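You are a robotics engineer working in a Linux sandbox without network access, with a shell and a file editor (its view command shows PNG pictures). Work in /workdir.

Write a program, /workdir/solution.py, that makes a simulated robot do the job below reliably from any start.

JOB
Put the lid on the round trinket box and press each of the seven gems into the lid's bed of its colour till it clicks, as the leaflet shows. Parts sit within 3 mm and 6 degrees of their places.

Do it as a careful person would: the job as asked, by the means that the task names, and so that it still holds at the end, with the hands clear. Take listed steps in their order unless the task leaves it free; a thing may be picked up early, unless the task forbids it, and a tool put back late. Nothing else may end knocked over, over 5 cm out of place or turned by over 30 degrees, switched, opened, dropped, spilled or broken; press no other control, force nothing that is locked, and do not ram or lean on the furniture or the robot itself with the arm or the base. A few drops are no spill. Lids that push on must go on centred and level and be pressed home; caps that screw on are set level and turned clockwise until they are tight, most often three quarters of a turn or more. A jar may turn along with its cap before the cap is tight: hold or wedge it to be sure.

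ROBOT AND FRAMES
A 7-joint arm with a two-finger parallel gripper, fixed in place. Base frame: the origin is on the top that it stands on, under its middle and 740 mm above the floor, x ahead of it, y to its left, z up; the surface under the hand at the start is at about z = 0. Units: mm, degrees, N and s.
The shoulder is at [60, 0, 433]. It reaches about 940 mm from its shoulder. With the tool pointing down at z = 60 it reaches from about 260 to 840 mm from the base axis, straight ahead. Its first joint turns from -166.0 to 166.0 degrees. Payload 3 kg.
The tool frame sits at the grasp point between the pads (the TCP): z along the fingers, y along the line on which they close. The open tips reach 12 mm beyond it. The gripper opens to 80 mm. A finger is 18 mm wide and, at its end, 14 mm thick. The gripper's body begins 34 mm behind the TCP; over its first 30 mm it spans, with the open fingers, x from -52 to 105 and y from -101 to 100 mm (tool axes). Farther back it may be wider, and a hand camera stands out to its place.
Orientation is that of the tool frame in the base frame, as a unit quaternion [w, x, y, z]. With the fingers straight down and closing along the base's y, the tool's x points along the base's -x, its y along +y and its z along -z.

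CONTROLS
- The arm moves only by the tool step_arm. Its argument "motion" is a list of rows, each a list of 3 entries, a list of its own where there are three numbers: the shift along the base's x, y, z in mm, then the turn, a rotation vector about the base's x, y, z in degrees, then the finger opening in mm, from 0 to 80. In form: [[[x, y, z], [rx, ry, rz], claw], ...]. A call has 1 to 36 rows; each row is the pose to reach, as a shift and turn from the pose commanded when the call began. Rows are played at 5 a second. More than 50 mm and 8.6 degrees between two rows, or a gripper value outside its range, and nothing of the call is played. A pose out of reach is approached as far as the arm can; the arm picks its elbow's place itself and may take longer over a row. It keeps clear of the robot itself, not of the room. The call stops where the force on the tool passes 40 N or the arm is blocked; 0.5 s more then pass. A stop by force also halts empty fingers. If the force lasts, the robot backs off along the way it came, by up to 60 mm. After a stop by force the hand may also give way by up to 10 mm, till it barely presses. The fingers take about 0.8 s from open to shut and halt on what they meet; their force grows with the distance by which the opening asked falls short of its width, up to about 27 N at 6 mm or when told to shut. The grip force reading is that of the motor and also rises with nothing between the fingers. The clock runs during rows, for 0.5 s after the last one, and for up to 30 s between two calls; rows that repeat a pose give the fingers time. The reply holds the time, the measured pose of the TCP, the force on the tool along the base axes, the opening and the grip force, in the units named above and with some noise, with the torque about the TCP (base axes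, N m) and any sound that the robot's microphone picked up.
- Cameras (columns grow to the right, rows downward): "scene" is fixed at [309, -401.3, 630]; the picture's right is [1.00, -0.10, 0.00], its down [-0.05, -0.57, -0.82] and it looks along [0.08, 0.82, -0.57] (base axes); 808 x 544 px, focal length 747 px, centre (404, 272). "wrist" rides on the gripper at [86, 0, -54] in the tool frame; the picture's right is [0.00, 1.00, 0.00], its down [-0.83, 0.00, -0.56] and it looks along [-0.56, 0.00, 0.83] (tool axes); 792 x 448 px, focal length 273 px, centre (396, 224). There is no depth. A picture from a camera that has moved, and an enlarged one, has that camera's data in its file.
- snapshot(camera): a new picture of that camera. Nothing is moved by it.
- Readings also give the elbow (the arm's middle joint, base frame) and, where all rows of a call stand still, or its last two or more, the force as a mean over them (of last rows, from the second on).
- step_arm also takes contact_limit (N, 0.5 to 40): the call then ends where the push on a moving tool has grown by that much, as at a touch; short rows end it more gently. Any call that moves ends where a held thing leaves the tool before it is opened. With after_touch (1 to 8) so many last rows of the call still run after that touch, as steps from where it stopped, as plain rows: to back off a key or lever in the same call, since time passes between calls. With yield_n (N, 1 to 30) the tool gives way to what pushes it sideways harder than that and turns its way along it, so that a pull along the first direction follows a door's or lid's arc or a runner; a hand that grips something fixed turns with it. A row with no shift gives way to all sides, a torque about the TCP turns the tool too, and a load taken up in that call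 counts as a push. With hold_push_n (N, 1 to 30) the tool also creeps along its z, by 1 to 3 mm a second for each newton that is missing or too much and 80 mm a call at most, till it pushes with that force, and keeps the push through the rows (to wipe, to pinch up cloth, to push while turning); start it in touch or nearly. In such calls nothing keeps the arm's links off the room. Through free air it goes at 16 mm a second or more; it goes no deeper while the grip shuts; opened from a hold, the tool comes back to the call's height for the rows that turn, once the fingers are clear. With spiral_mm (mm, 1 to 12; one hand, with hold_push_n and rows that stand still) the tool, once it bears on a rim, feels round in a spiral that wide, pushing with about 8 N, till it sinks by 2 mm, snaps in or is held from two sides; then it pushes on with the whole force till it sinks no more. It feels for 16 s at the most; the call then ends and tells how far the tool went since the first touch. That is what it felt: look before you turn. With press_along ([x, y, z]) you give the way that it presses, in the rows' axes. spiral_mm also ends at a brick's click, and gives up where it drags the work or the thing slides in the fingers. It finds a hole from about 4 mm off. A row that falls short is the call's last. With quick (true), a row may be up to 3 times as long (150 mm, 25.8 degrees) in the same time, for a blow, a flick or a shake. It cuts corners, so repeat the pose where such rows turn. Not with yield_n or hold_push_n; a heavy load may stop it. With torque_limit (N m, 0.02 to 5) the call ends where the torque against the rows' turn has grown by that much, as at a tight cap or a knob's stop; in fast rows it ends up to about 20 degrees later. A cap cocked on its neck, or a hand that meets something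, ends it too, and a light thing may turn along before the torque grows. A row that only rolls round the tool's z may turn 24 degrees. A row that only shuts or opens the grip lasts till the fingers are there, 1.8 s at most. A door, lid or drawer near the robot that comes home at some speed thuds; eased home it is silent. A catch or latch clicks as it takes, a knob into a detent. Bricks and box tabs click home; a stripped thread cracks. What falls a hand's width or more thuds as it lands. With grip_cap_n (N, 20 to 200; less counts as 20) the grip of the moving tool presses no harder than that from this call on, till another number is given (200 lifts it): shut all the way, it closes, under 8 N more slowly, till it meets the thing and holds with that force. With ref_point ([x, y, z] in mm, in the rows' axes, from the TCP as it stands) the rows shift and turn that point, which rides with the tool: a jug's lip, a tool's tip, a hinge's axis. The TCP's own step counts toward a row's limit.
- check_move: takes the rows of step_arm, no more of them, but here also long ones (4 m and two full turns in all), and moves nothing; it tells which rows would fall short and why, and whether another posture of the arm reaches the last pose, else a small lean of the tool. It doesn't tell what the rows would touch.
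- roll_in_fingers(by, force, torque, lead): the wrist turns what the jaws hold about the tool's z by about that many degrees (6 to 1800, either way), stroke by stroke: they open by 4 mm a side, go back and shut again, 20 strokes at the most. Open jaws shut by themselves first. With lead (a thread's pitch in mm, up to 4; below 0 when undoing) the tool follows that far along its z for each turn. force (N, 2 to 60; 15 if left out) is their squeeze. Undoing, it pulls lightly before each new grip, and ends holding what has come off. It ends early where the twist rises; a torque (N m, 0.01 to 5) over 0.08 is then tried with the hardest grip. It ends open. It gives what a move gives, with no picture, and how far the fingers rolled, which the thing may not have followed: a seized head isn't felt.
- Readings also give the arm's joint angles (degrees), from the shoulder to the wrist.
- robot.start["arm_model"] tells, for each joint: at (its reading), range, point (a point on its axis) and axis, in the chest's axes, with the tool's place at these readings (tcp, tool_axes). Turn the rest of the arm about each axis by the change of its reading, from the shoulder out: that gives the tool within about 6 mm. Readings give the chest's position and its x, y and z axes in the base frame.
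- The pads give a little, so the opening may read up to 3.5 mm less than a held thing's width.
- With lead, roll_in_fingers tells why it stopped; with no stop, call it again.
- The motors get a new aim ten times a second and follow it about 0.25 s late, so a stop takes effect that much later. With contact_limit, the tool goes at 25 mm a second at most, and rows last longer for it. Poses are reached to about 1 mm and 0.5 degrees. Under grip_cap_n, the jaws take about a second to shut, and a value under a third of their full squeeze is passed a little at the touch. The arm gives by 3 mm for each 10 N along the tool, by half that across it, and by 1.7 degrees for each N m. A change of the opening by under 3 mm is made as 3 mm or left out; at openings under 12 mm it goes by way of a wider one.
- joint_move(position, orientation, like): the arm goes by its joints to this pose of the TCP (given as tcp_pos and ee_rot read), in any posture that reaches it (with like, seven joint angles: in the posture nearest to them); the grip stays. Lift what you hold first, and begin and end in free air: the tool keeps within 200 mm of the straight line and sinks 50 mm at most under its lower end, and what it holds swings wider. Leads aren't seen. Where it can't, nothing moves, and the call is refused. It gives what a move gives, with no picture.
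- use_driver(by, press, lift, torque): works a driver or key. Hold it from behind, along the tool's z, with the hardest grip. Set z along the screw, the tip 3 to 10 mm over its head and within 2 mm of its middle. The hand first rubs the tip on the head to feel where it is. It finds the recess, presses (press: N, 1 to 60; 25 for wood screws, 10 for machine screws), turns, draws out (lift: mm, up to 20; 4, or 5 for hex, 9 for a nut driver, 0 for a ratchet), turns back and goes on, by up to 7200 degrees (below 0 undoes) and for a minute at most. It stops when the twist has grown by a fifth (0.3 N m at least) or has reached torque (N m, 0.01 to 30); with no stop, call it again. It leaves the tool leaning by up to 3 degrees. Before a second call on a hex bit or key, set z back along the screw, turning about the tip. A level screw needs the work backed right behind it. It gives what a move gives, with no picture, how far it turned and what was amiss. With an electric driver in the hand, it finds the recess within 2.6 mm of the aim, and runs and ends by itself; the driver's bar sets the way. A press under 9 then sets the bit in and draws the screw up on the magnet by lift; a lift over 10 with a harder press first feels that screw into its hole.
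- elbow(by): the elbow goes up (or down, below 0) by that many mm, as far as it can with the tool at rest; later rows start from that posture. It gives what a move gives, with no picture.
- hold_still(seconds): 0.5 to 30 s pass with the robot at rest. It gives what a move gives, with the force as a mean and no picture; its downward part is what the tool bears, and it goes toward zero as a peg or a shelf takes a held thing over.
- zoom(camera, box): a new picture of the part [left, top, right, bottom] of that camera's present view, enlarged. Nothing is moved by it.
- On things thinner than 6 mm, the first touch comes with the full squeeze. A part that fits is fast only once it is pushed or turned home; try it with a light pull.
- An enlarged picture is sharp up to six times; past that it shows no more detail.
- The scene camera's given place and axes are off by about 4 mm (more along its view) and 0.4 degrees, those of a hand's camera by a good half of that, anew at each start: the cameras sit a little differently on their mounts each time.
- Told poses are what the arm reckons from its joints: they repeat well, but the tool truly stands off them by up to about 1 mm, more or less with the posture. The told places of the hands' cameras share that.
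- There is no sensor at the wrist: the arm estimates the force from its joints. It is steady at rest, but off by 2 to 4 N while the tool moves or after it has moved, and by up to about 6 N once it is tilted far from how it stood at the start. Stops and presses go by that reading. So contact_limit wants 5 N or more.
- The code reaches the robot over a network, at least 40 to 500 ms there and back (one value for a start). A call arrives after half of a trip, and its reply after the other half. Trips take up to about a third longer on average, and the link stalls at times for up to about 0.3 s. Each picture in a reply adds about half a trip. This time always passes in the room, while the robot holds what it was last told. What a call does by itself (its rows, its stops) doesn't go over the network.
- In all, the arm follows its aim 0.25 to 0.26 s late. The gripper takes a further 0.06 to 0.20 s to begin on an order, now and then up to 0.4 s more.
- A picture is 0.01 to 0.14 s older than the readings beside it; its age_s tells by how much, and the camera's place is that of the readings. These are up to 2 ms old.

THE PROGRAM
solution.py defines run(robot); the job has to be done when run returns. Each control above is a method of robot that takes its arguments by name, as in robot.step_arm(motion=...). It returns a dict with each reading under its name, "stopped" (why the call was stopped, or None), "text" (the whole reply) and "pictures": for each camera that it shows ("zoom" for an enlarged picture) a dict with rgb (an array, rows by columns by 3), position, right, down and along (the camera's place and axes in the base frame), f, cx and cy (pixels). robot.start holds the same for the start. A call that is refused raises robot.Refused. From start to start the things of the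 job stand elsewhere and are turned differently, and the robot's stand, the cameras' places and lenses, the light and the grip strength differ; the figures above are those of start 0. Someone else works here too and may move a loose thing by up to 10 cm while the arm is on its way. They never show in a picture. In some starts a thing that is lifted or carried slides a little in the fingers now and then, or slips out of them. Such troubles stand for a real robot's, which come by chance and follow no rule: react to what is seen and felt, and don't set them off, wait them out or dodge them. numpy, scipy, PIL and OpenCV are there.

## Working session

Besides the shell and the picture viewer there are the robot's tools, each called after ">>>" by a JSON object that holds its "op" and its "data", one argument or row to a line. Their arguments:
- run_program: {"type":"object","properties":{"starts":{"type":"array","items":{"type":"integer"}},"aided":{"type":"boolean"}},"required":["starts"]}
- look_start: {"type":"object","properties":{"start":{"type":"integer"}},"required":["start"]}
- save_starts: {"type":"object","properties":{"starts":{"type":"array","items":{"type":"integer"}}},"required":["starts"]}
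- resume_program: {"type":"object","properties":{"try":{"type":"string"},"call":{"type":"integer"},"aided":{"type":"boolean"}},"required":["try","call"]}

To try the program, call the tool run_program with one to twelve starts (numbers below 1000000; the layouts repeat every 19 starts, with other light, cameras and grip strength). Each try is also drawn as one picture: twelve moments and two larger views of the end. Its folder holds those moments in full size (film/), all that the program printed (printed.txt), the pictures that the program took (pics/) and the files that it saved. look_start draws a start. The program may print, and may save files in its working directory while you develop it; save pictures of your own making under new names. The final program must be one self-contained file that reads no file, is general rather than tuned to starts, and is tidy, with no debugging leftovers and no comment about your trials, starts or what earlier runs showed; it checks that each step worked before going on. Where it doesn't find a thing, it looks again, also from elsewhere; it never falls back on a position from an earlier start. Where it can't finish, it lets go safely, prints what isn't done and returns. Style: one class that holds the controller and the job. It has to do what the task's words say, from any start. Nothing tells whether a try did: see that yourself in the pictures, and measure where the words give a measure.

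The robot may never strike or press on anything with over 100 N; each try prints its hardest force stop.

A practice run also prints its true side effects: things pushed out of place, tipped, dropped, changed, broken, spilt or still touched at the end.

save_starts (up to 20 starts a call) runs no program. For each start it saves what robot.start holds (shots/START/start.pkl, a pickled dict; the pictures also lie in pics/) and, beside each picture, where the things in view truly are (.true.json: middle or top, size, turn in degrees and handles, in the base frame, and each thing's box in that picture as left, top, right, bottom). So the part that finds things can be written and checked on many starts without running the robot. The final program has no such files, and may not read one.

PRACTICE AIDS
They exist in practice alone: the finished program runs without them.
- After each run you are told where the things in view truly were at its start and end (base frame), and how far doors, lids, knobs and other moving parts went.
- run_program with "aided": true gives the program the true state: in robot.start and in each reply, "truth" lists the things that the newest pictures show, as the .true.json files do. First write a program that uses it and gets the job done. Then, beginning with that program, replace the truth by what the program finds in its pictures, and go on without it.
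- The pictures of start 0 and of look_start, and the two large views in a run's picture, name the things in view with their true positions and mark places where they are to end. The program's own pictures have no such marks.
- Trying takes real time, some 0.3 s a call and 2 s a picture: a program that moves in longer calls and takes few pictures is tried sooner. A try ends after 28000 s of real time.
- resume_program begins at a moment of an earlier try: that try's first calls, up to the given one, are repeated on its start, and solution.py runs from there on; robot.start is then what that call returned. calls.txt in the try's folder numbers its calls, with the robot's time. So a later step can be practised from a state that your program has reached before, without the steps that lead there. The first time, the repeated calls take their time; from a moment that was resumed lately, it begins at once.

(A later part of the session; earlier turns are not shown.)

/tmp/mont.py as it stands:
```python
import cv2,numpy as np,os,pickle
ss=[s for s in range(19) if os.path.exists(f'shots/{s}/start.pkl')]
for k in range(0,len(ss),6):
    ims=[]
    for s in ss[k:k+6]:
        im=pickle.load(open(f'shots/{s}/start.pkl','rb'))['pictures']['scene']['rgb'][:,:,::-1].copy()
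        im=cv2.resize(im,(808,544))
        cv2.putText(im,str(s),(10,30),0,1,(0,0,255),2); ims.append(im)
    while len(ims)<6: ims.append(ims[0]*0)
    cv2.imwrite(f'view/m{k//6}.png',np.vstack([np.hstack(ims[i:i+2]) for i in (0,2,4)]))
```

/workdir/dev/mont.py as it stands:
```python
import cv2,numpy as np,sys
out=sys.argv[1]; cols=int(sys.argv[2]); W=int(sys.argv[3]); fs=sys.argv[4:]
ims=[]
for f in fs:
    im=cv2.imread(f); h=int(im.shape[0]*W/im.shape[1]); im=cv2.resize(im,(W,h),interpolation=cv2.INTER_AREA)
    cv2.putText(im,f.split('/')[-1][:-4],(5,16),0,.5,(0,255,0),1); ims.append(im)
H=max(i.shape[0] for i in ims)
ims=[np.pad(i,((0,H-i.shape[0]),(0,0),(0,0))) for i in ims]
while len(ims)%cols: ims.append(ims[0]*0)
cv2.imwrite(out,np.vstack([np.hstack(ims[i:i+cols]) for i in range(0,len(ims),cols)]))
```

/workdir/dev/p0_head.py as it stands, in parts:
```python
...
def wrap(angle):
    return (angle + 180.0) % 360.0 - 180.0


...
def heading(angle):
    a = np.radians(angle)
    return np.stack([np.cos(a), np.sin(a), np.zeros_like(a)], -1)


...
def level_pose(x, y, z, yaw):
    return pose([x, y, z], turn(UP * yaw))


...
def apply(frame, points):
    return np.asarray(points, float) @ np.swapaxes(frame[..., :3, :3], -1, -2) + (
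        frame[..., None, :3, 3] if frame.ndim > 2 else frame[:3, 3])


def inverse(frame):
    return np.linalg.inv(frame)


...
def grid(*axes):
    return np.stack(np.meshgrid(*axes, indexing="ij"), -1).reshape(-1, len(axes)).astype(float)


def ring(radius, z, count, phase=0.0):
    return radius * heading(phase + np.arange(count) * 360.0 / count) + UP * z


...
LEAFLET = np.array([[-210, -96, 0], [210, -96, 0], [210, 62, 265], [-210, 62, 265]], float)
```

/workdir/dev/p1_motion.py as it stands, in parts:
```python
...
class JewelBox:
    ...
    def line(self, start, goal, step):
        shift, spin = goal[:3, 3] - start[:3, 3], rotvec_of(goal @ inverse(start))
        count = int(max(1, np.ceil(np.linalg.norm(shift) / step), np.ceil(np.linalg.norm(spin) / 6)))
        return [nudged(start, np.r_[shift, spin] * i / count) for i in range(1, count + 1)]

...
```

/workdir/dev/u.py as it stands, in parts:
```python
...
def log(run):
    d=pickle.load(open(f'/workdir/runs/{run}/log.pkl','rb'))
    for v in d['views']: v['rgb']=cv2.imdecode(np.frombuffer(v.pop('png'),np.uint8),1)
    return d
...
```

>>> {"op": "run_program", "data": {
  "starts": [20],
  "aided": true
}}

```text
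start 20: the program ran to its end; ended at 89 s after 49 calls; force stops 0; side effects: none; picture: runs/009_start20/film.png
truly, at the start (base frame, mm): round trinket box middle [190.0, -455.0, 25.0], turned -90.0 degrees; trinket box lid middle [208.0, -245.0, 26.0], turned -72.0 degrees; red teardrop gem middle [135.0, -716.0, 14.0], turned -109.0 degrees; orange teardrop gem middle [201.0, -594.0, 14.0], turned -30.0 degrees; yellow teardrop gem middle [239.0, -687.0, 14.0], turned 158.0 degrees; green teardrop gem middle [200.0, -642.0, 14.0], turned -42.0 degrees; blue teardrop gem middle [310.0, -589.0, 8.0], turned -50.0 degrees; purple teardrop gem middle [136.0, -605.0, 14.0], turned 10.0 degrees; round pink gem middle [255.0, -741.0, 9.0], turned 170.0 degrees; jewelled box leaflet middle [436.0, -442.0, 133.0], turned -91.0 degrees; lid board middle [208.0, -245.0, 3.0], turned -72.0 degrees
truly, at the end (base frame, mm): round trinket box middle [190.0, -455.0, 25.0], turned -90.0 degrees; trinket box lid middle [189.0, -455.0, 63.0], turned -88.0 degrees; red teardrop gem middle [232.0, -453.0, 64.0], turned -89.0 degrees; orange teardrop gem middle [201.0, -594.0, 14.0], turned -30.0 degrees; yellow teardrop gem middle [239.0, -687.0, 14.0], turned 158.0 degrees; green teardrop gem middle [147.0, -456.0, 64.0], turned -89.0 degrees; blue teardrop gem middle [310.0, -589.0, 8.0], turned -50.0 degrees; purple teardrop gem middle [136.0, -605.0, 14.0], turned 10.0 degrees; round pink gem middle [255.0, -741.0, 9.0], turned 170.0 degrees; lid board middle [208.0, -245.0, 3.0], turned -72.0 degrees; jewelled box leaflet middle [436.0, -442.0, 133.0], turned -91.0 degrees; gem board middle [200.0, -645.0, 3.0], turned -90.0 degrees
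_top_z': [43.0, 82.0]}, {'name': 'green teardrop gem', 'centre': [147.0, -457.0, 64.0], 'size': [17.0, 27.0, 16.0], 'yaw': -89.0, 'tilt': 0, 'foot_top_z': [57.0, 72.0]}]
red teardrop gem 15.0 [  5.   5. -99.   5.]
at gem [ 139.3 -717.5   22.7] F [-1.1 -1.2  3.5] w 31.5 g 0.0 q3 -2.8 None {}
grip [ 139.3 -717.5   22.7] F [-1.3 -1.4  3.5] w 15.6 g 29.0 q3 -2.8 None {}
near [ 239.3 -454.3   81.5] F [-0.1 -0.6  3.6] w 15.6 g 28.9 q3 0.5 None {}
touch [ 239.2 -455.3   76.7] F [ 0.2 -0.3  1.6] w 15.6 g 28.8 q3 0.5 stopped in row 9: the force on the tool changed by as much as was asked; the commanded pose now lies on the row's line, as far along as the tool got {}
time_s: 76.4
tcp_pos: [239.2, -455.3, 76.7]
ee_rot: [-0.001, -0.139, 0.99, -0.001]
force: [0.2, -0.3, 1.6]
ft_torque: [0.08, 0.12, -0.12]
grip_width: 15.6
grasp_force: 28.8
joint angles: [-69.3, 34.8, 0.5, 134.5, -2.2, 10.6, -82.8]
elbow: [148.0, -232.0, 645.0]
joints allow a turn about the tool's z of: [250.0, -170.0]
chest position: [0.1, 0.1, 433.0]
chest axes: [[1.0, 0.0, 0.0], [0.0, 1.0, 0.0], [0.0, 0.0, 1.0]]
stopped in row 9: the force on the tool changed by as much as was asked; the commanded pose now lies on the row's line, as far along as the tool got
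spiral [ 236.  -453.5   72.9] F [-0.7  0.1 10.1] w 15.6 g 29.1 q3 0.8 stopped in row 8: it sank and bears again, or is held from two sides; the commanded pose is now the measured one {'heard': 'snap'}
time_s: 81.6
tcp_pos: [236.0, -453.5, 72.9]
ee_rot: [0.0, -0.14, 0.99, -0.001]
force: [0.5, -0.1, 4.8]
mean force: [-0.74, 0.08, 10.14]
ft_torque: [0.14, -0.19, -0.07]
grip_width: 15.6
grasp_force: 29.1
joint angles: [-70.0, 35.2, 0.8, 134.7, -2.3, 10.0, -83.2]
elbow: [146.9, -234.1, 644.1]
joints allow a turn about the tool's z of: [250.0, -170.0]
the tool went since the first touch: [-2.9, 1.7, -3.6]
chest position: [0.1, 0.1, 433.0]
chest axes: [[1.0, 0.0, 0.0], [0.0, 1.0, 0.0], [0.0, 0.0, 1.0]]
heard: snap
stopped in row 8: it sank and bears again, or is held from two sides; the commanded pose is now the measured one
[{'name': 'round trinket box', 'centre': [190.0, -455.0, 25.0], 'size': [132.0, 132.0, 50.0], 'yaw': -90.0, 'tilt': 0, 'foot_top_z': [0.0, 50.0]}, {'name': 'trinket box lid', 'centre': [189.0, -455.0, 63.0], 'size': [132.0, 130.0, 39.0], 'yaw': -88.0, 'tilt': 0, 'foot_top_z': [43.0, 82.0]}, {'name': 'red teardrop gem', 'centre': [232.0, -453.0, 64.0], 'size': [17.0, 27.0, 16.0], 'yaw': -89.0, 'tilt': 0, 'foot_top_z': [57.0, 72.0]}]
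```

```bash
cd /workdir; cat runs/009_start20/printed.txt | cut -c1-330 | grep -v -e chest -e '^ee_rot' -e '^elbow:' -e '^grip_w' -e '^grasp_f'; ls runs/009_start20/pics | tr '\n' ' '
```

```text
170.0 26.999999999999993 -18.0
True
above [ 207.9 -244.6  109.2] F [-0.4 -2.6  1.8] w 50.2 g 0.0 q3 6.8 None {}
elbow [ 208.1 -244.7  109.3] F [-0.3 -2.6  1.7] w 50.2 g 0.0 q3 6.7 None {}
time_s: 3.2
tcp_pos: [208.1, -244.7, 109.3]
force: [-0.3, -2.6, 1.7]
ft_torque: [0.25, -0.1, -0.07]
joint angles: [-62.5, 18.0, 6.7, 170.7, 12.5, -8.6, -58.5]
out of reach, approached as far as the arm can: row 1
down [ 208.1 -245.1   38.3] F [ 0.4 -1.7  3. ] w 50.2 g 0.1 q3 5.8 None {}
grip [ 208.1 -245.1   38.4] F [-0.4 -1.9  4.6] w 27.4 g 29.4 q3 5.8 None {}
up [ 207.9 -244.4  114. ] F [-1.2 -1.  -3.4] w 27.4 g 28.8 q3 5.4 None {}
over box [ 189.7 -455.   115.3] F [ 0.9 -1.  -1. ] w 27.4 g 29.0 q3 -5.6 None {}
elbow [ 189.7 -455.1  115.4] F [ 0.6 -0.8 -1. ] w 27.4 g 29.4 q3 -5.6 None {}
near [ 190.3 -455.3   88.8] F [-0.1 -0.2 -1.3] w 27.4 g 29.1 q3 -4.1 None {}
touch [ 189.8 -455.4   75.5] F [-0.7 -1.5  0.7] w 27.4 g 28.7 q3 -3.4 stopped in row 13: the force on the tool changed by as much as was asked; the commanded pose now lies on the row's line, as far along as the tool got {}
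time_s: 20.6
tcp_pos: [189.8, -455.4, 75.5]
force: [-0.7, -1.5, 0.7]
ft_torque: [-0.07, -0.12, -0.24]
joint angles: [-68.4, 34.1, -3.4, 136.9, 12.6, 9.2, -55.9]
joints allow a turn about the tool's z of: [210.0, -210.0]
stopped in row 13: the force on the tool changed by as much as was asked; the commanded pose now lies on the row's line, as far along as the tool got
push [ 189.9 -455.6   75.4] F [-2.   5.7 19.5] w 27.0 g 28.7 q3 -3.2 None {}
time_s: 22.9
tcp_pos: [189.9, -455.6, 75.4]
force: [-2.1, 6.5, 21.8]
mean force: [-2.04, 5.71, 19.47]
ft_torque: [0.18, -0.06, -0.36]
joint angles: [-68.6, 34.2, -3.2, 136.9, 12.7, 9.1, -55.9]
joints allow a turn about the tool's z of: [210.0, -210.0]
[{'name': 'round trinket box', 'centre': [190.0, -455.0, 25.0], 'size': [132.0, 132.0, 50.0], 'yaw': -90.0, 'tilt': 0, 'foot_top_z': [0.0, 50.0]}, {'name': 'trinket box lid', 'centre': [190.0, -456.0, 63.0], 'size': [132.0, 130.0, 39.0], 'yaw': -89.0, 'tilt': 0, 'foot_top_z': [43.0, 82.0]}]
{'name': 'trinket box lid', 'centre': [190.0, -456.0, 63.0], 'size': [132.0, 130.0, 39.0], 'yaw': -89.0, 'tilt': 0, 'foot_top_z': [43.0, 82.0]}
green teardrop gem 15.0 [  5. -99.   5.   5.]
at gem [ 196.3 -645.3   22.5] F [ 0.  -1.   1.6] w 31.9 g 0.1 q3 -20.0 None {}
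grip [ 196.3 -645.3   22.5] F [-0.  -0.9  1.8] w 15.6 g 29.1 q3 -20.0 None {}
near [ 141.3 -456.8   80.8] F [-0.6 -1.3  3.6] w 15.6 g 28.7 q3 -24.2 None {}
touch [ 141.4 -456.3   76.4] F [-0.8 -2.1  1.9] w 15.6 g 29.1 q3 -23.5 stopped in row 9: the force on the tool changed by as much as was asked; the commanded pose now lies on the row's line, as far along as the tool got {}
time_s: 45.9
tcp_pos: [141.4, -456.3, 76.4]
force: [-0.8, -2.1, 1.9]
ft_torque: [0.26, -0.08, -0.16]
joint angles: [-47.4, 37.9, -23.5, 134.5, 54.8, 17.2, 44.1]
joints allow a turn about the tool's z of: [80.0, -340.0]
stopped in row 9: the force on the tool changed by as much as was asked; the commanded pose now lies on the row's line, as far along as the tool got
spiral [ 143.3 -456.9   72.8] F [-0.9 -0.7 11.5] w 15.6 g 29.1 q3 -22.6 stopped in row 8: it sank and bears again, or is held from two sides; the commanded pose is now the measured one {'heard': 'snap'}
time_s: 50.4
tcp_pos: [143.3, -456.9, 72.8]
force: [-0.2, -1.9, 5.4]
mean force: [-0.89, -0.69, 11.49]
ft_torque: [0.41, 0.02, -0.07]
joint angles: [-48.1, 38.3, -22.6, 134.0, 55.7, 16.9, 43.3]
joints allow a turn about the tool's z of: [80.0, -340.0]
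the tool went since the first touch: [2.0, -0.3, -3.5]
heard: snap
stopped in row 8: it sank and bears again, or is held from two sides; the commanded pose is now the measured one
[{'name': 'round trinket box', 'centre': [190.0, -455.0, 25.0], 'size': [132.0, 132.0, 50.0], 'yaw': -90.0, 'tilt': 0, 'foot_top_z': [0.0, 50.0]}, {'name': 'trinket box lid', 'centre': [189.0, -455.0, 63.0], 'size': [132.0, 130.0, 39.0], 'yaw': -88.0, 'tilt': 0, 'foot_top_z': [43.0, 82.0]}, {'name': 'green teardrop gem', 'centre
red teardrop gem 15.0 [  5.   5. -99.   5.]
at gem [ 139.3 -717.5   22.7] F [-1.1 -1.2  3.5] w 31.5 g 0.0 q3 -2.8 None {}
grip [ 139.3 -717.5   22.7] F [-1.3 -1.4  3.5] w 15.6 g 29.0 q3 -2.8 None {}
near [ 239.3 -454.3   81.5] F [-0.1 -0.6  3.6] w 15.6 g 28.9 q3 0.5 None {}
touch [ 239.2 -455.3   76.7] F [ 0.2 -0.3  1.6] w 15.6 g 28.8 q3 0.5 stopped in row 9: the force on the tool changed by as much as was asked; the commanded pose now lies on the row's line, as far along as the tool got {}
time_s: 76.4
tcp_pos: [239.2, -455.3, 76.7]
force: [0.2, -0.3, 1.6]
ft_torque: [0.08, 0.12, -0.12]
joint angles: [-69.3, 34.8, 0.5, 134.5, -2.2, 10.6, -82.8]
joints allow a turn about the tool's z of: [250.0, -170.0]
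stopped in row 9: the force on the tool changed by as much as was asked; the commanded pose now lies on the row's line, as far along as the tool got
spiral [ 236.  -453.5   72.9] F [-0.7  0.1 10.1] w 15.6 g 29.1 q3 0.8 stopped in row 8: it sank and bears again, or is held from two sides; the commanded pose is now the measured one {'heard': 'snap'}
time_s: 81.6
tcp_pos: [236.0, -453.5, 72.9]
force: [0.5, -0.1, 4.8]
mean force: [-0.74, 0.08, 10.14]
ft_torque: [0.14, -0.19, -0.07]
joint angles: [-70.0, 35.2, 0.8, 134.7, -2.3, 10.0, -83.2]
joints allow a turn about the tool's z of: [250.0, -170.0]
the tool went since the first touch: [-2.9, 1.7, -3.6]
heard: snap
stopped in row 8: it sank and bears again, or is held from two sides; the commanded pose is now the measured one
[{'name': 'round trinket box', 'centre': [190.0, -455.0, 25.0], 'size': [132.0, 132.0, 50.0], 'yaw': -90.0, 'tilt': 0, 'foot_top_z': [0.0, 50.0]}, {'name': 'trinket box lid', 'centre': [189.0, -455.0, 63.0], 'size': [132.0, 130.0, 39.0], 'yaw': -88.0, 'tilt': 0, 'foot_top_z': [43.0, 82.0]}, {'name': 'red teardrop gem', 'centre':
000_scene.json 000_scene.png 000_wrist.json 000_wrist.png 007_wrist.json 007_wrist.png 012_wrist.json 012_wrist.png 016_wrist.json 016_wrist.png 020_wrist.json 020_wrist.png 027_zoom.json 027_zoom.png 031_zoom.json 031_zoom.png 033_zoom.json 033_zoom.png 036_zoom.json 036_zoom.png 039_wrist.json 039_wrist.png 047_zoom.json 047_zoom.png 051_zoom.json 051_zoom.png 054_zoom.json 054_zoom.png 057_zoom.json 057_zoom.png 060_wrist.json 060_wrist.png 063_zoom.json 063_zoom.png 
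```

View /workdir/runs/009_start20/film.png

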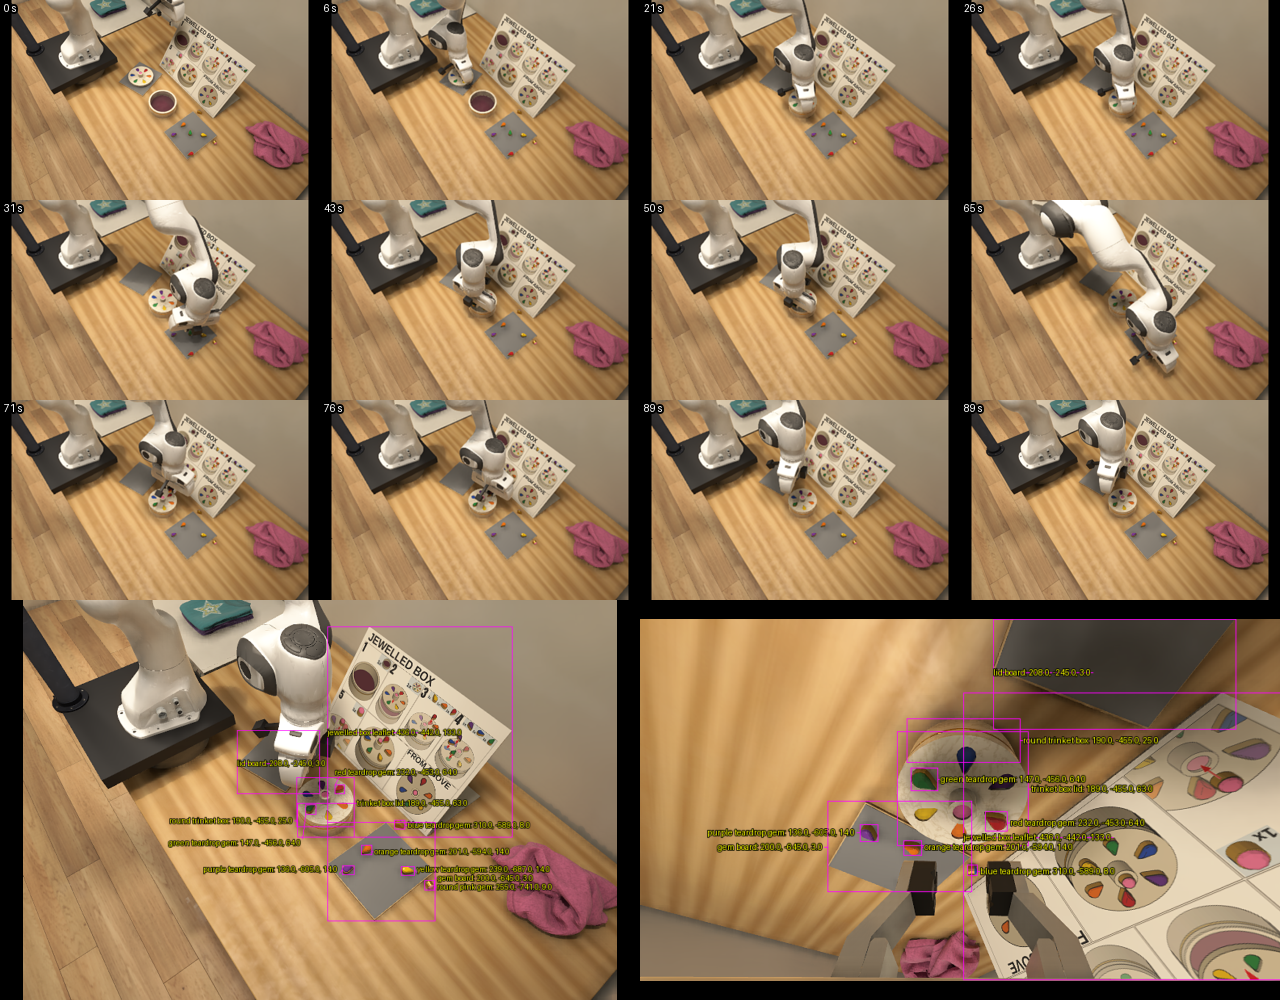

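```bash
cd /workdir; P=runs/009_start20/pics; python dev/mont.py view/a.png 3 620 $P/007_wrist.png $P/012_wrist.png $P/016_wrist.png $P/027_zoom.png $P/031_zoom.png $P/033_zoom.png $P/036_zoom.png $P/047_zoom.png $P/051_zoom.png $P/054_zoom.png $P/057_zoom.png $P/063_zoom.png; cat runs/009_start20/calls.txt | head -60
```

```text
1 2.3 s step_arm
2 3.2 s elbow
3 5.6 s step_arm
4 7.9 s step_arm
5 10.2 s step_arm
6 10.4 s snapshot
7 14.0 s step_arm
8 15.1 s elbow
9 17.0 s step_arm
10 17.2 s snapshot
11 20.6 s step_arm
12 22.9 s step_arm
13 23.1 s snapshot
14 25.6 s step_arm
15 27.4 s step_arm
16 27.5 s snapshot
17 31.2 s step_arm
18 33.3 s step_arm
19 35.6 s step_arm
20 37.5 s step_arm
21 37.7 s zoom
22 41.0 s step_arm
23 43.1 s step_arm
24 43.3 s zoom
25 45.9 s step_arm
26 46.1 s zoom
27 50.4 s step_arm
28 50.7 s zoom
29 52.5 s step_arm
30 54.2 s step_arm
31 54.4 s snapshot
32 59.6 s step_arm
33 60.9 s step_arm
34 63.0 s step_arm
35 65.3 s step_arm
36 67.2 s step_arm
37 67.4 s zoom
38 71.3 s step_arm
39 73.4 s step_arm
40 73.7 s zoom
41 76.4 s step_arm
42 76.6 s zoom
43 81.6 s step_arm
44 81.8 s zoom
45 83.8 s step_arm
46 85.5 s step_arm
47 85.8 s snapshot
48 89.0 s step_arm
49 89.2 s zoom
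```

View /workdir/view/a.png

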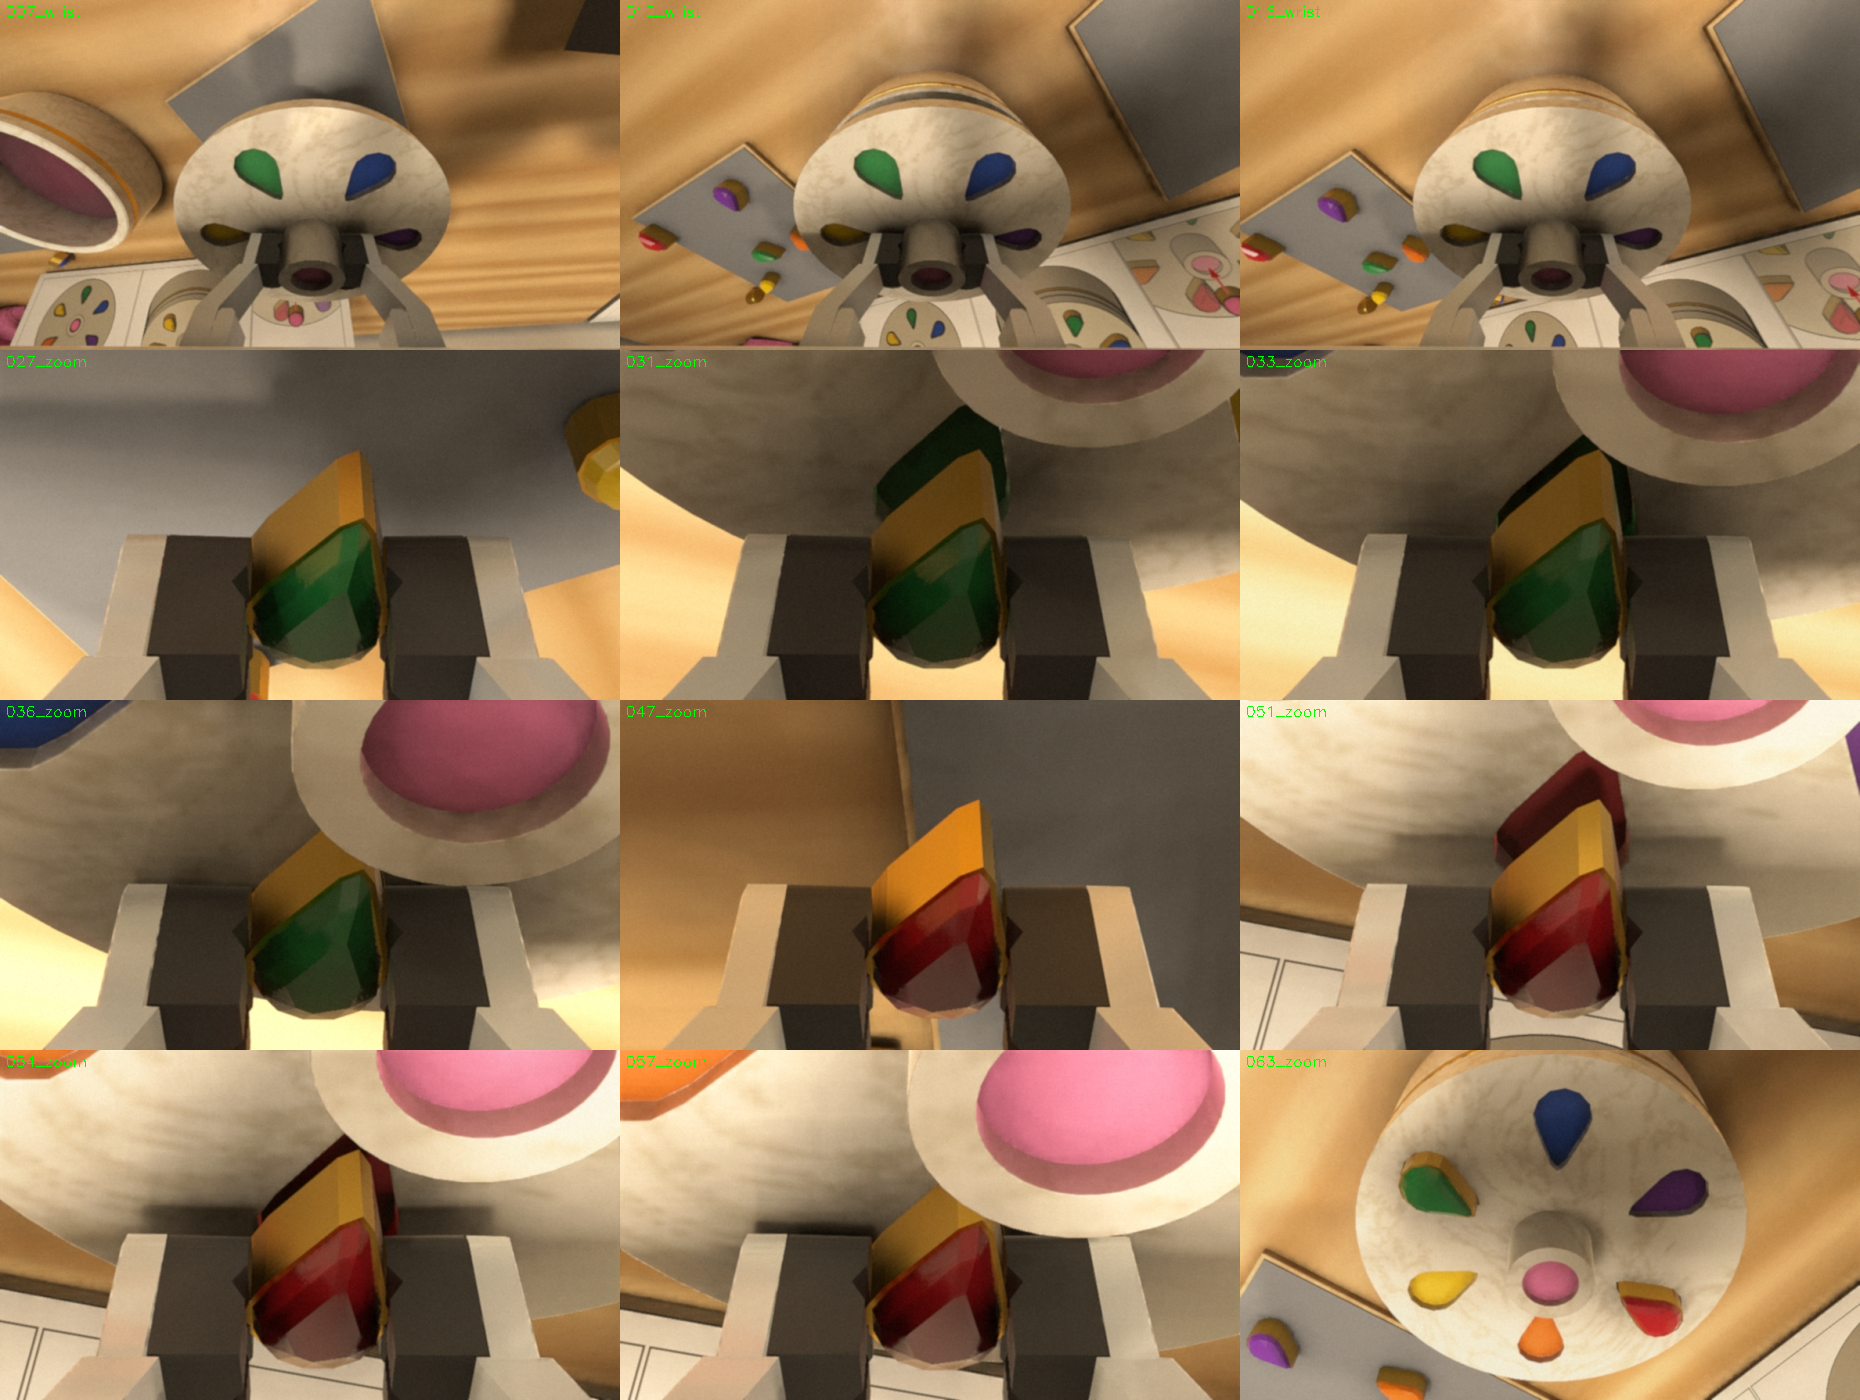

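```bash
cd /workdir; cat > dev/t2.py <<'E'
import sys; sys.path.insert(0,'dev')
import u, numpy as np, cv2
exec(open('dev/p0_head.py').read())
RUNS=['007_start21','007_start23']+['008_start%d'%s for s in (20,24,25,27,28,30,31,34,36,37)]
def feat(rgb):
    L=np.log(cv2.GaussianBlur(rgb.astype(np.float32),(0,0),1.0)+4)
    return np.dstack([L[...,1],L[...,1]-L[...,2],L[...,0]-L[...,1]])
def pix(v,P):
    l=apply(inverse(v['camera']),P); return l[:,:2]/l[:,2:]*v['f']+v['centre']
def samp(v,P):
    p=np.round(pix(v,P)).astype(int); h,w=v['rgb'].shape[:2]
    ok=(p[:,0]>=0)&(p[:,0]<w)&(p[:,1]>=0)&(p[:,1]<h)
    return feat(v['rgb'])[p[ok,1],p[ok,0]]
np.set_printoptions(precision=2,suppress=True,linewidth=200)
for r in RUNS:
    d=u.log(r); T=d['truth']; V=d['views']
    b=T['gem board']; F=level_pose(*b['centre'][:2],6,b['yaw'])
    G=apply(F,grid(np.linspace(-70,70,15),np.linspace(-80,80,15),[0]))
    W=apply(F,np.vstack([grid(np.linspace(-70,70,15),[-110,-100,105],[-6]),grid([100,110],np.linspace(-80,80,15),[-6])]))
    print(r,'grey',*[np.median(samp(v,G),0) for v in V if v['tag'] in('over','scan')])
    print(' '*11,'wood',*[np.median(samp(v,W),0) for v in V if v['tag'] in('over','scan')])
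    g=[np.median(samp(v,apply(F,grid(np.linspace(-70,70,45),np.linspace(-80,80,45),[0]))),0) for v in V if v['tag'].endswith('gem') and T[v['tag']]['foot_top_z'][0]==6]
    print(' '*11,'close grey',np.mean(g,0),np.std(g,0))
E
python dev/t2.py
```

```text
007_start21 grey [4.66 0.06 0.04] [4.7  0.07 0.04] [4.77 0.07 0.04] [4.45 0.08 0.05]
            wood [4.95 0.41 0.22] [5.03 0.41 0.23] [4.99 0.41 0.22] [4.81 0.45 0.25]
            close grey [4.36 0.1  0.06] [0.15 0.02 0.01]
007_start23 grey [ 4.73 -0.04  0.01] [ 4.73 -0.04  0.01] [ 4.56 -0.04  0.01] [4.16 0.01 0.03]
            wood [4.96 0.32 0.21] [4.99 0.3  0.2 ] [4.94 0.32 0.21] [4.68 0.33 0.23]
            close grey [4.51 0.02 0.04] [0.07 0.03 0.01]
008_start20 grey [4.69 0.12 0.09] [4.91 0.12 0.08] [4.81 0.12 0.08] [4.59 0.13 0.09]
            wood [4.88 0.5  0.28] [5.16 0.49 0.27] [5.09 0.46 0.26] [4.88 0.49 0.29]
            close grey [4.56 0.14 0.1 ] [0.19 0.01 0.01]
008_start24 grey [4.84 0.09 0.07] [4.76 0.09 0.07] [4.81 0.09 0.07] [4.52 0.1  0.08]
            wood [5.09 0.44 0.25] [4.98 0.47 0.26] [5.05 0.44 0.26] [4.99 0.44 0.27]
            close grey [4.43 0.12 0.09] [0.17 0.02 0.01]
008_start25 grey [4.97 0.08 0.05] [5.03 0.08 0.05] [4.71 0.08 0.06] [4.52 0.1  0.07]
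            wood [5.05 0.46 0.24] [5.11 0.42 0.23] [5.05 0.43 0.24] [4.95 0.45 0.25]
            close grey [4.67 0.12 0.08] [0.13 0.02 0.01]
008_start27 grey [4.94 0.03 0.04] [4.93 0.03 0.04] [4.84 0.03 0.05] [4.35 0.05 0.06]
            wood [5.15 0.4  0.24] [5.16 0.38 0.23] [5.09 0.38 0.23] [4.8  0.41 0.25]
            close grey [4.53 0.05 0.06] [0.13 0.01 0.01]
008_start28 grey [4.87 0.02 0.01] [4.81 0.02 0.01] [4.72 0.02 0.01] [4.27 0.05 0.03]
            wood [5.01 0.39 0.21] [4.98 0.38 0.2 ] [5.   0.37 0.22] [4.73 0.4  0.24]
            close grey [4.49 0.07 0.04] [0.07 0.03 0.02]
008_start30 grey [4.94 0.02 0.01] [4.94 0.02 0.01] [4.88 0.02 0.01] [4.75 0.04 0.02]
            wood [5.12 0.38 0.2 ] [5.17 0.37 0.2 ] [5.14 0.35 0.2 ] [5.07 0.4  0.22]
            close grey [4.71 0.07 0.04] [0.13 0.01 0.01]
008_start31 grey [4.94 0.06 0.06] [4.95 0.06 0.06] [5.07 0.05 0.06] [4.84 0.07 0.07]
            wood [5.16 0.42 0.25] [5.17 0.41 0.25] [5.26 0.38 0.24] [4.96 0.42 0.27]
            close grey [4.69 0.07 0.08] [0.21 0.01 0.01]
008_start34 grey [ 4.76 -0.02  0.02] [ 4.83 -0.02  0.02] [ 4.5  -0.02  0.02] [4.15 0.01 0.03]
            wood [4.98 0.34 0.2 ] [5.05 0.32 0.2 ] [4.96 0.33 0.21] [4.92 0.35 0.22]
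            close grey [4.5  0.02 0.04] [0.09 0.02 0.01]
008_start36 grey [5.   0.04 0.02] [4.87 0.04 0.02] [4.77 0.05 0.02] [4.37 0.07 0.04]
            wood [5.21 0.41 0.21] [4.98 0.39 0.21] [5.1  0.39 0.22] [4.92 0.41 0.22]
            close grey [4.64 0.09 0.04] [0.09 0.02 0.01]
008_start37 grey [ 4.84 -0.   -0.04] [ 4.84 -0.   -0.04] [ 4.96 -0.   -0.04] [ 4.63  0.02 -0.02]
            wood [5.06 0.36 0.16] [5.11 0.36 0.16] [5.28 0.34 0.15] [5.03 0.36 0.16]
            close grey [ 4.62  0.05 -0.01] [0.13 0.02 0.01]
```

```bash
cd /workdir; cat > dev/t3.py <<'E'
import sys; sys.path.insert(0,'dev')
import u, numpy as np, cv2
exec(open('dev/p0_head.py').read())
RUNS=['007_start21','007_start23']+['008_start%d'%s for s in (20,24,25,27,28,30,31,34,36,37)]
def feat(rgb):
    L=np.log(cv2.GaussianBlur(rgb.astype(np.float32),(0,0),1.0)+4)
    return np.dstack([L[...,1],L[...,1]-L[...,2],L[...,0]-L[...,1]])
def pix(v,P):
    l=apply(inverse(v['camera']),P); return l[:,:2]/l[:,2:]*v['f']+v['centre']
def samp(v,P):
    p=np.round(pix(v,P)).astype(int); h,w=v['rgb'].shape[:2]
    ok=(p[:,0]>=0)&(p[:,0]<w)&(p[:,1]>=0)&(p[:,1]<h)
    if 'F' not in v: v['F']=feat(v['rgb'])
    return v['F'][p[ok,1],p[ok,0]]
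np.set_printoptions(precision=2,suppress=True,linewidth=200)
from collections import defaultdict
S=defaultdict(list)
cols=['red','orange','yellow','green','blue','purple']
H=np.zeros((400,400))
for r in RUNS:
    d=u.log(r); T=d['truth']; V=d['views']
    b=T['gem board']; F=level_pose(*b['centre'][:2],6,b['yaw'])
    G=apply(F,grid(np.linspace(-70,70,15),np.linspace(-80,80,15),[0]))
    cast=np.median(samp(V[0],G),0); cast[0]=0
    l=T['trinket box lid']; L=level_pose(*l['centre'][:2],24,l['yaw'])
    B=level_pose(*T['round trinket box']['centre'][:2],0,0)
    for v in V:
        if v['tag'] in('over','lid'):
            v['F']=feat(v['rgb']); c=cast+[np.median(v['F'][...,0]),0,0]
            for k,n in enumerate(cols): S[v['tag']+' bed '+n].append(np.median(samp(v,apply(L,ring(2,-2,8)+46*heading(90.-60*k))),0)-c)
            S[v['tag']+' bed pink'].append(np.median(samp(v,apply(L,ring(2,19,8))),0)-c)
            S[v['tag']+' lid ivory'].extend(samp(v,apply(L,ring(45,0,6,0)))-c)
        if v['tag'] in('over','box'):
            v['F']=feat(v['rgb']); c=cast+[np.median(v['F'][...,0]),0,0]
            S[v['tag']+' felt'].extend(samp(v,apply(B,ring(12,5,8)))-c)
            S[v['tag']+' rim'].extend(samp(v,apply(B,ring(62,50,12)))-c)
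        if v['tag']=='over':
            S['over grey'].extend(samp(v,G)-c)
            f=T['jewelled box leaflet']; q=grid(np.linspace(.05,.95,8),np.linspace(.05,.5,5))
            S['over paper'].extend(samp(v,apply(level_pose(*f['centre'][:2],0,f['yaw']),LEAFLET[0]+q[:,:1]*(LEAFLET[1]-LEAFLET[0])+q[:,1:]*(LEAFLET[3]-LEAFLET[0])))-c)
        if v['tag'].endswith('gem'):
            t=T[v['tag']]
            x=(feat(v['rgb'])-cast)[::2,::2].reshape(-1,3)
            H+=np.histogram2d(-x[:,1],x[:,2],400,[[-2.5,1.5],[-1.5,2.5]])[0]
            if t['tilt']==0: S['crown '+v['tag'].split()[0 if 'pink' not in v['tag'] else 1]].extend(samp(v,np.array(t['centre'])+ring(3,7,8))-cast)
for k in sorted(S):
    x=np.array(S[k]); x=x[np.isfinite(x).all(1)]; ang=np.degrees(np.arctan2(x[:,1],x[:,2])); m=np.median(x,0); a0=np.degrees(np.arctan2(m[1],m[2]))
    print(f'{k:18s}',m,'lo',np.percentile(x,5,0),'hi',np.percentile(x,95,0),'hue',np.percentile(wrap(ang-a0),[5,50,95]).round()+round(a0),'sat',np.percentile(np.hypot(x[:,1],x[:,2]),[5,50,95]))
im=cv2.applyColorMap((np.log1p(H)/np.log1p(H.max())*255).astype(np.uint8),cv2.COLORMAP_JET); im=cv2.resize(im,(1000,1000),interpolation=0)
for k in range(9): cv2.line(im,(k*125,0),(k*125,1000),(255,255,255) if k==3 else (90,90,90),1); cv2.line(im,(0,k*125),(1000,k*125),(255,255,255) if k==5 else (90,90,90),1)
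cv2.imwrite('view/a.png',im)
E
python dev/t3.py 2>/dev/null
```

```text
box felt           [-1.04 -0.17  0.54] lo [-1.41 -0.2   0.49] hi [-0.72 -0.14  0.6 ] hue [-20. -17. -14.] sat [0.52 0.57 0.63]
box rim            [0.44 0.11 0.05] lo [-0.04  0.06 -0.01] hi [0.74 0.35 0.19] hue [60. 65. 99.] sat [0.07 0.12 0.4 ]
crown blue         [ 4.34 -0.56 -0.26] lo [ 4.   -0.7  -0.49] hi [4.77 0.07 0.08] hue [-126. -115.  -46.] sat [0.23 0.62 0.86]
crown green        [ 4.67  0.58 -0.62] lo [ 4.42  0.08 -0.79] hi [4.99 0.65 0.03] hue [ 67. 137. 144.] sat [0.09 0.86 1.02]
crown orange       [4.56 0.83 0.61] lo [4.29 0.08 0.05] hi [4.89 1.18 0.68] hue [44. 55. 63.] sat [0.09 1.03 1.36]
crown pink         [ 4.58 -0.17  0.57] lo [ 4.18 -0.23  0.03] hi [4.91 0.08 0.62] hue [-20. -16.  62.] sat [0.07 0.59 0.66]
crown purple       [ 4.08 -0.65  0.5 ] lo [ 3.59 -0.81  0.23] hi [4.59 0.02 0.6 ] hue [-55. -53.   4.] sat [0.34 0.83 1.01]
crown red          [3.93 0.04 1.06] lo [ 3.47 -0.05  0.04] hi [4.5  0.14 1.36] hue [-3.  2. 51.] sat [0.05 1.06 1.36]
crown yellow       [4.99 1.39 0.21] lo [4.57 0.12 0.07] hi [5.25 1.81 0.24] hue [66. 81. 83.] sat [0.13 1.41 1.82]
lid bed blue       [-0.57 -0.62 -0.34] lo [-0.94 -0.67 -0.42] hi [-0.25 -0.52 -0.24] hue [-122. -119. -114.] sat [0.58 0.71 0.79]
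lid bed green      [-0.01  0.48 -0.65] lo [-0.23  0.43 -0.75] hi [ 0.16  0.54 -0.56] hue [142. 143. 144.] sat [0.71 0.8  0.93]
lid bed orange     [-0.21  0.69  0.57] lo [-0.47  0.53  0.5 ] hi [-0.07  0.88  0.63] hue [45. 50. 55.] sat [0.74 0.9  1.07]
lid bed pink       [-0.18 -0.23  0.54] lo [-0.64 -0.25  0.43] hi [ 0.02 -0.2   0.61] hue [-27. -24. -20.] sat [0.48 0.59 0.65]
lid bed purple     [-0.92 -0.64  0.42] lo [-1.66 -0.77  0.3 ] hi [-0.56 -0.47  0.6 ] hue [-58. -57. -51.] sat [0.56 0.76 0.98]
lid bed red        [-1.16 -0.02  1.08] lo [-1.7  -0.06  0.77] hi [-0.67  0.03  1.29] hue [-3. -1.  1.] sat [0.77 1.08 1.29]
lid bed yellow     [0.3  1.09 0.17] lo [0.11 0.88 0.08] hi [0.45 1.32 0.18] hue [80. 82. 85.] sat [0.88 1.1  1.33]
lid lid ivory      [0.37 0.1  0.04] lo [-0.04  0.04 -0.05] hi [0.56 0.17 0.08] hue [ 62.  68. 134.] sat [0.05 0.11 0.18]
over bed blue      [-0.58 -0.61 -0.27] lo [-0.67 -0.68 -0.42] hi [-0.17 -0.45 -0.17] hue [-122. -115. -110.] sat [0.49 0.66 0.8 ]
over bed green     [-0.08  0.48 -0.6 ] lo [-0.22  0.37 -0.79] hi [ 0.21  0.57 -0.39] hue [135. 141. 144.] sat [0.54 0.77 0.97]
over bed orange    [-0.21  0.56  0.55] lo [-0.45  0.38  0.43] hi [0.14 0.87 0.62] hue [42. 48. 55.] sat [0.58 0.75 1.06]
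over bed pink      [-0.11 -0.21  0.5 ] lo [-0.25 -0.25  0.34] hi [ 0.24 -0.15  0.56] hue [-26. -23. -20.] sat [0.36 0.55 0.61]
over bed purple    [-0.66 -0.62  0.42] lo [-0.96 -0.78  0.27] hi [-0.25 -0.39  0.53] hue [-57. -56. -54.] sat [0.48 0.75 0.94]
over bed red       [-0.88  0.    0.92] lo [-1.08 -0.05  0.68] hi [-0.36  0.04  1.21] hue [-2.  0.  3.] sat [0.68 0.92 1.21]
over bed yellow    [0.26 0.97 0.17] lo [0.11 0.61 0.06] hi [0.51 1.36 0.18] hue [78. 81. 85.] sat [0.62 0.98 1.37]
over felt          [-0.72 -0.18  0.51] lo [-1.02 -0.19  0.49] hi [-0.56 -0.16  0.54] hue [-20. -19. -18.] sat [0.51 0.54 0.57]
over grey          [-0.01  0.   -0.  ] lo [-0.27 -0.01 -0.01] hi [0.14 0.15 0.12] hue [-27. 141. 292.] sat [0.   0.01 0.31]
over lid ivory     [0.46 0.09 0.04] lo [ 0.28  0.01 -0.03] hi [0.71 0.12 0.05] hue [ 62.  67. 124.] sat [0.04 0.1  0.12]
over paper         [0.14 0.12 0.06] lo [-0.41  0.06  0.02] hi [0.46 0.21 0.12] hue [57. 64. 70.] sat [0.07 0.13 0.24]
over rim           [0.52 0.08 0.03] lo [ 0.13 -0.04 -0.06] hi [0.68 0.17 0.1 ] hue [ 30.  66. 225.] sat [0.02 0.09 0.19]
```

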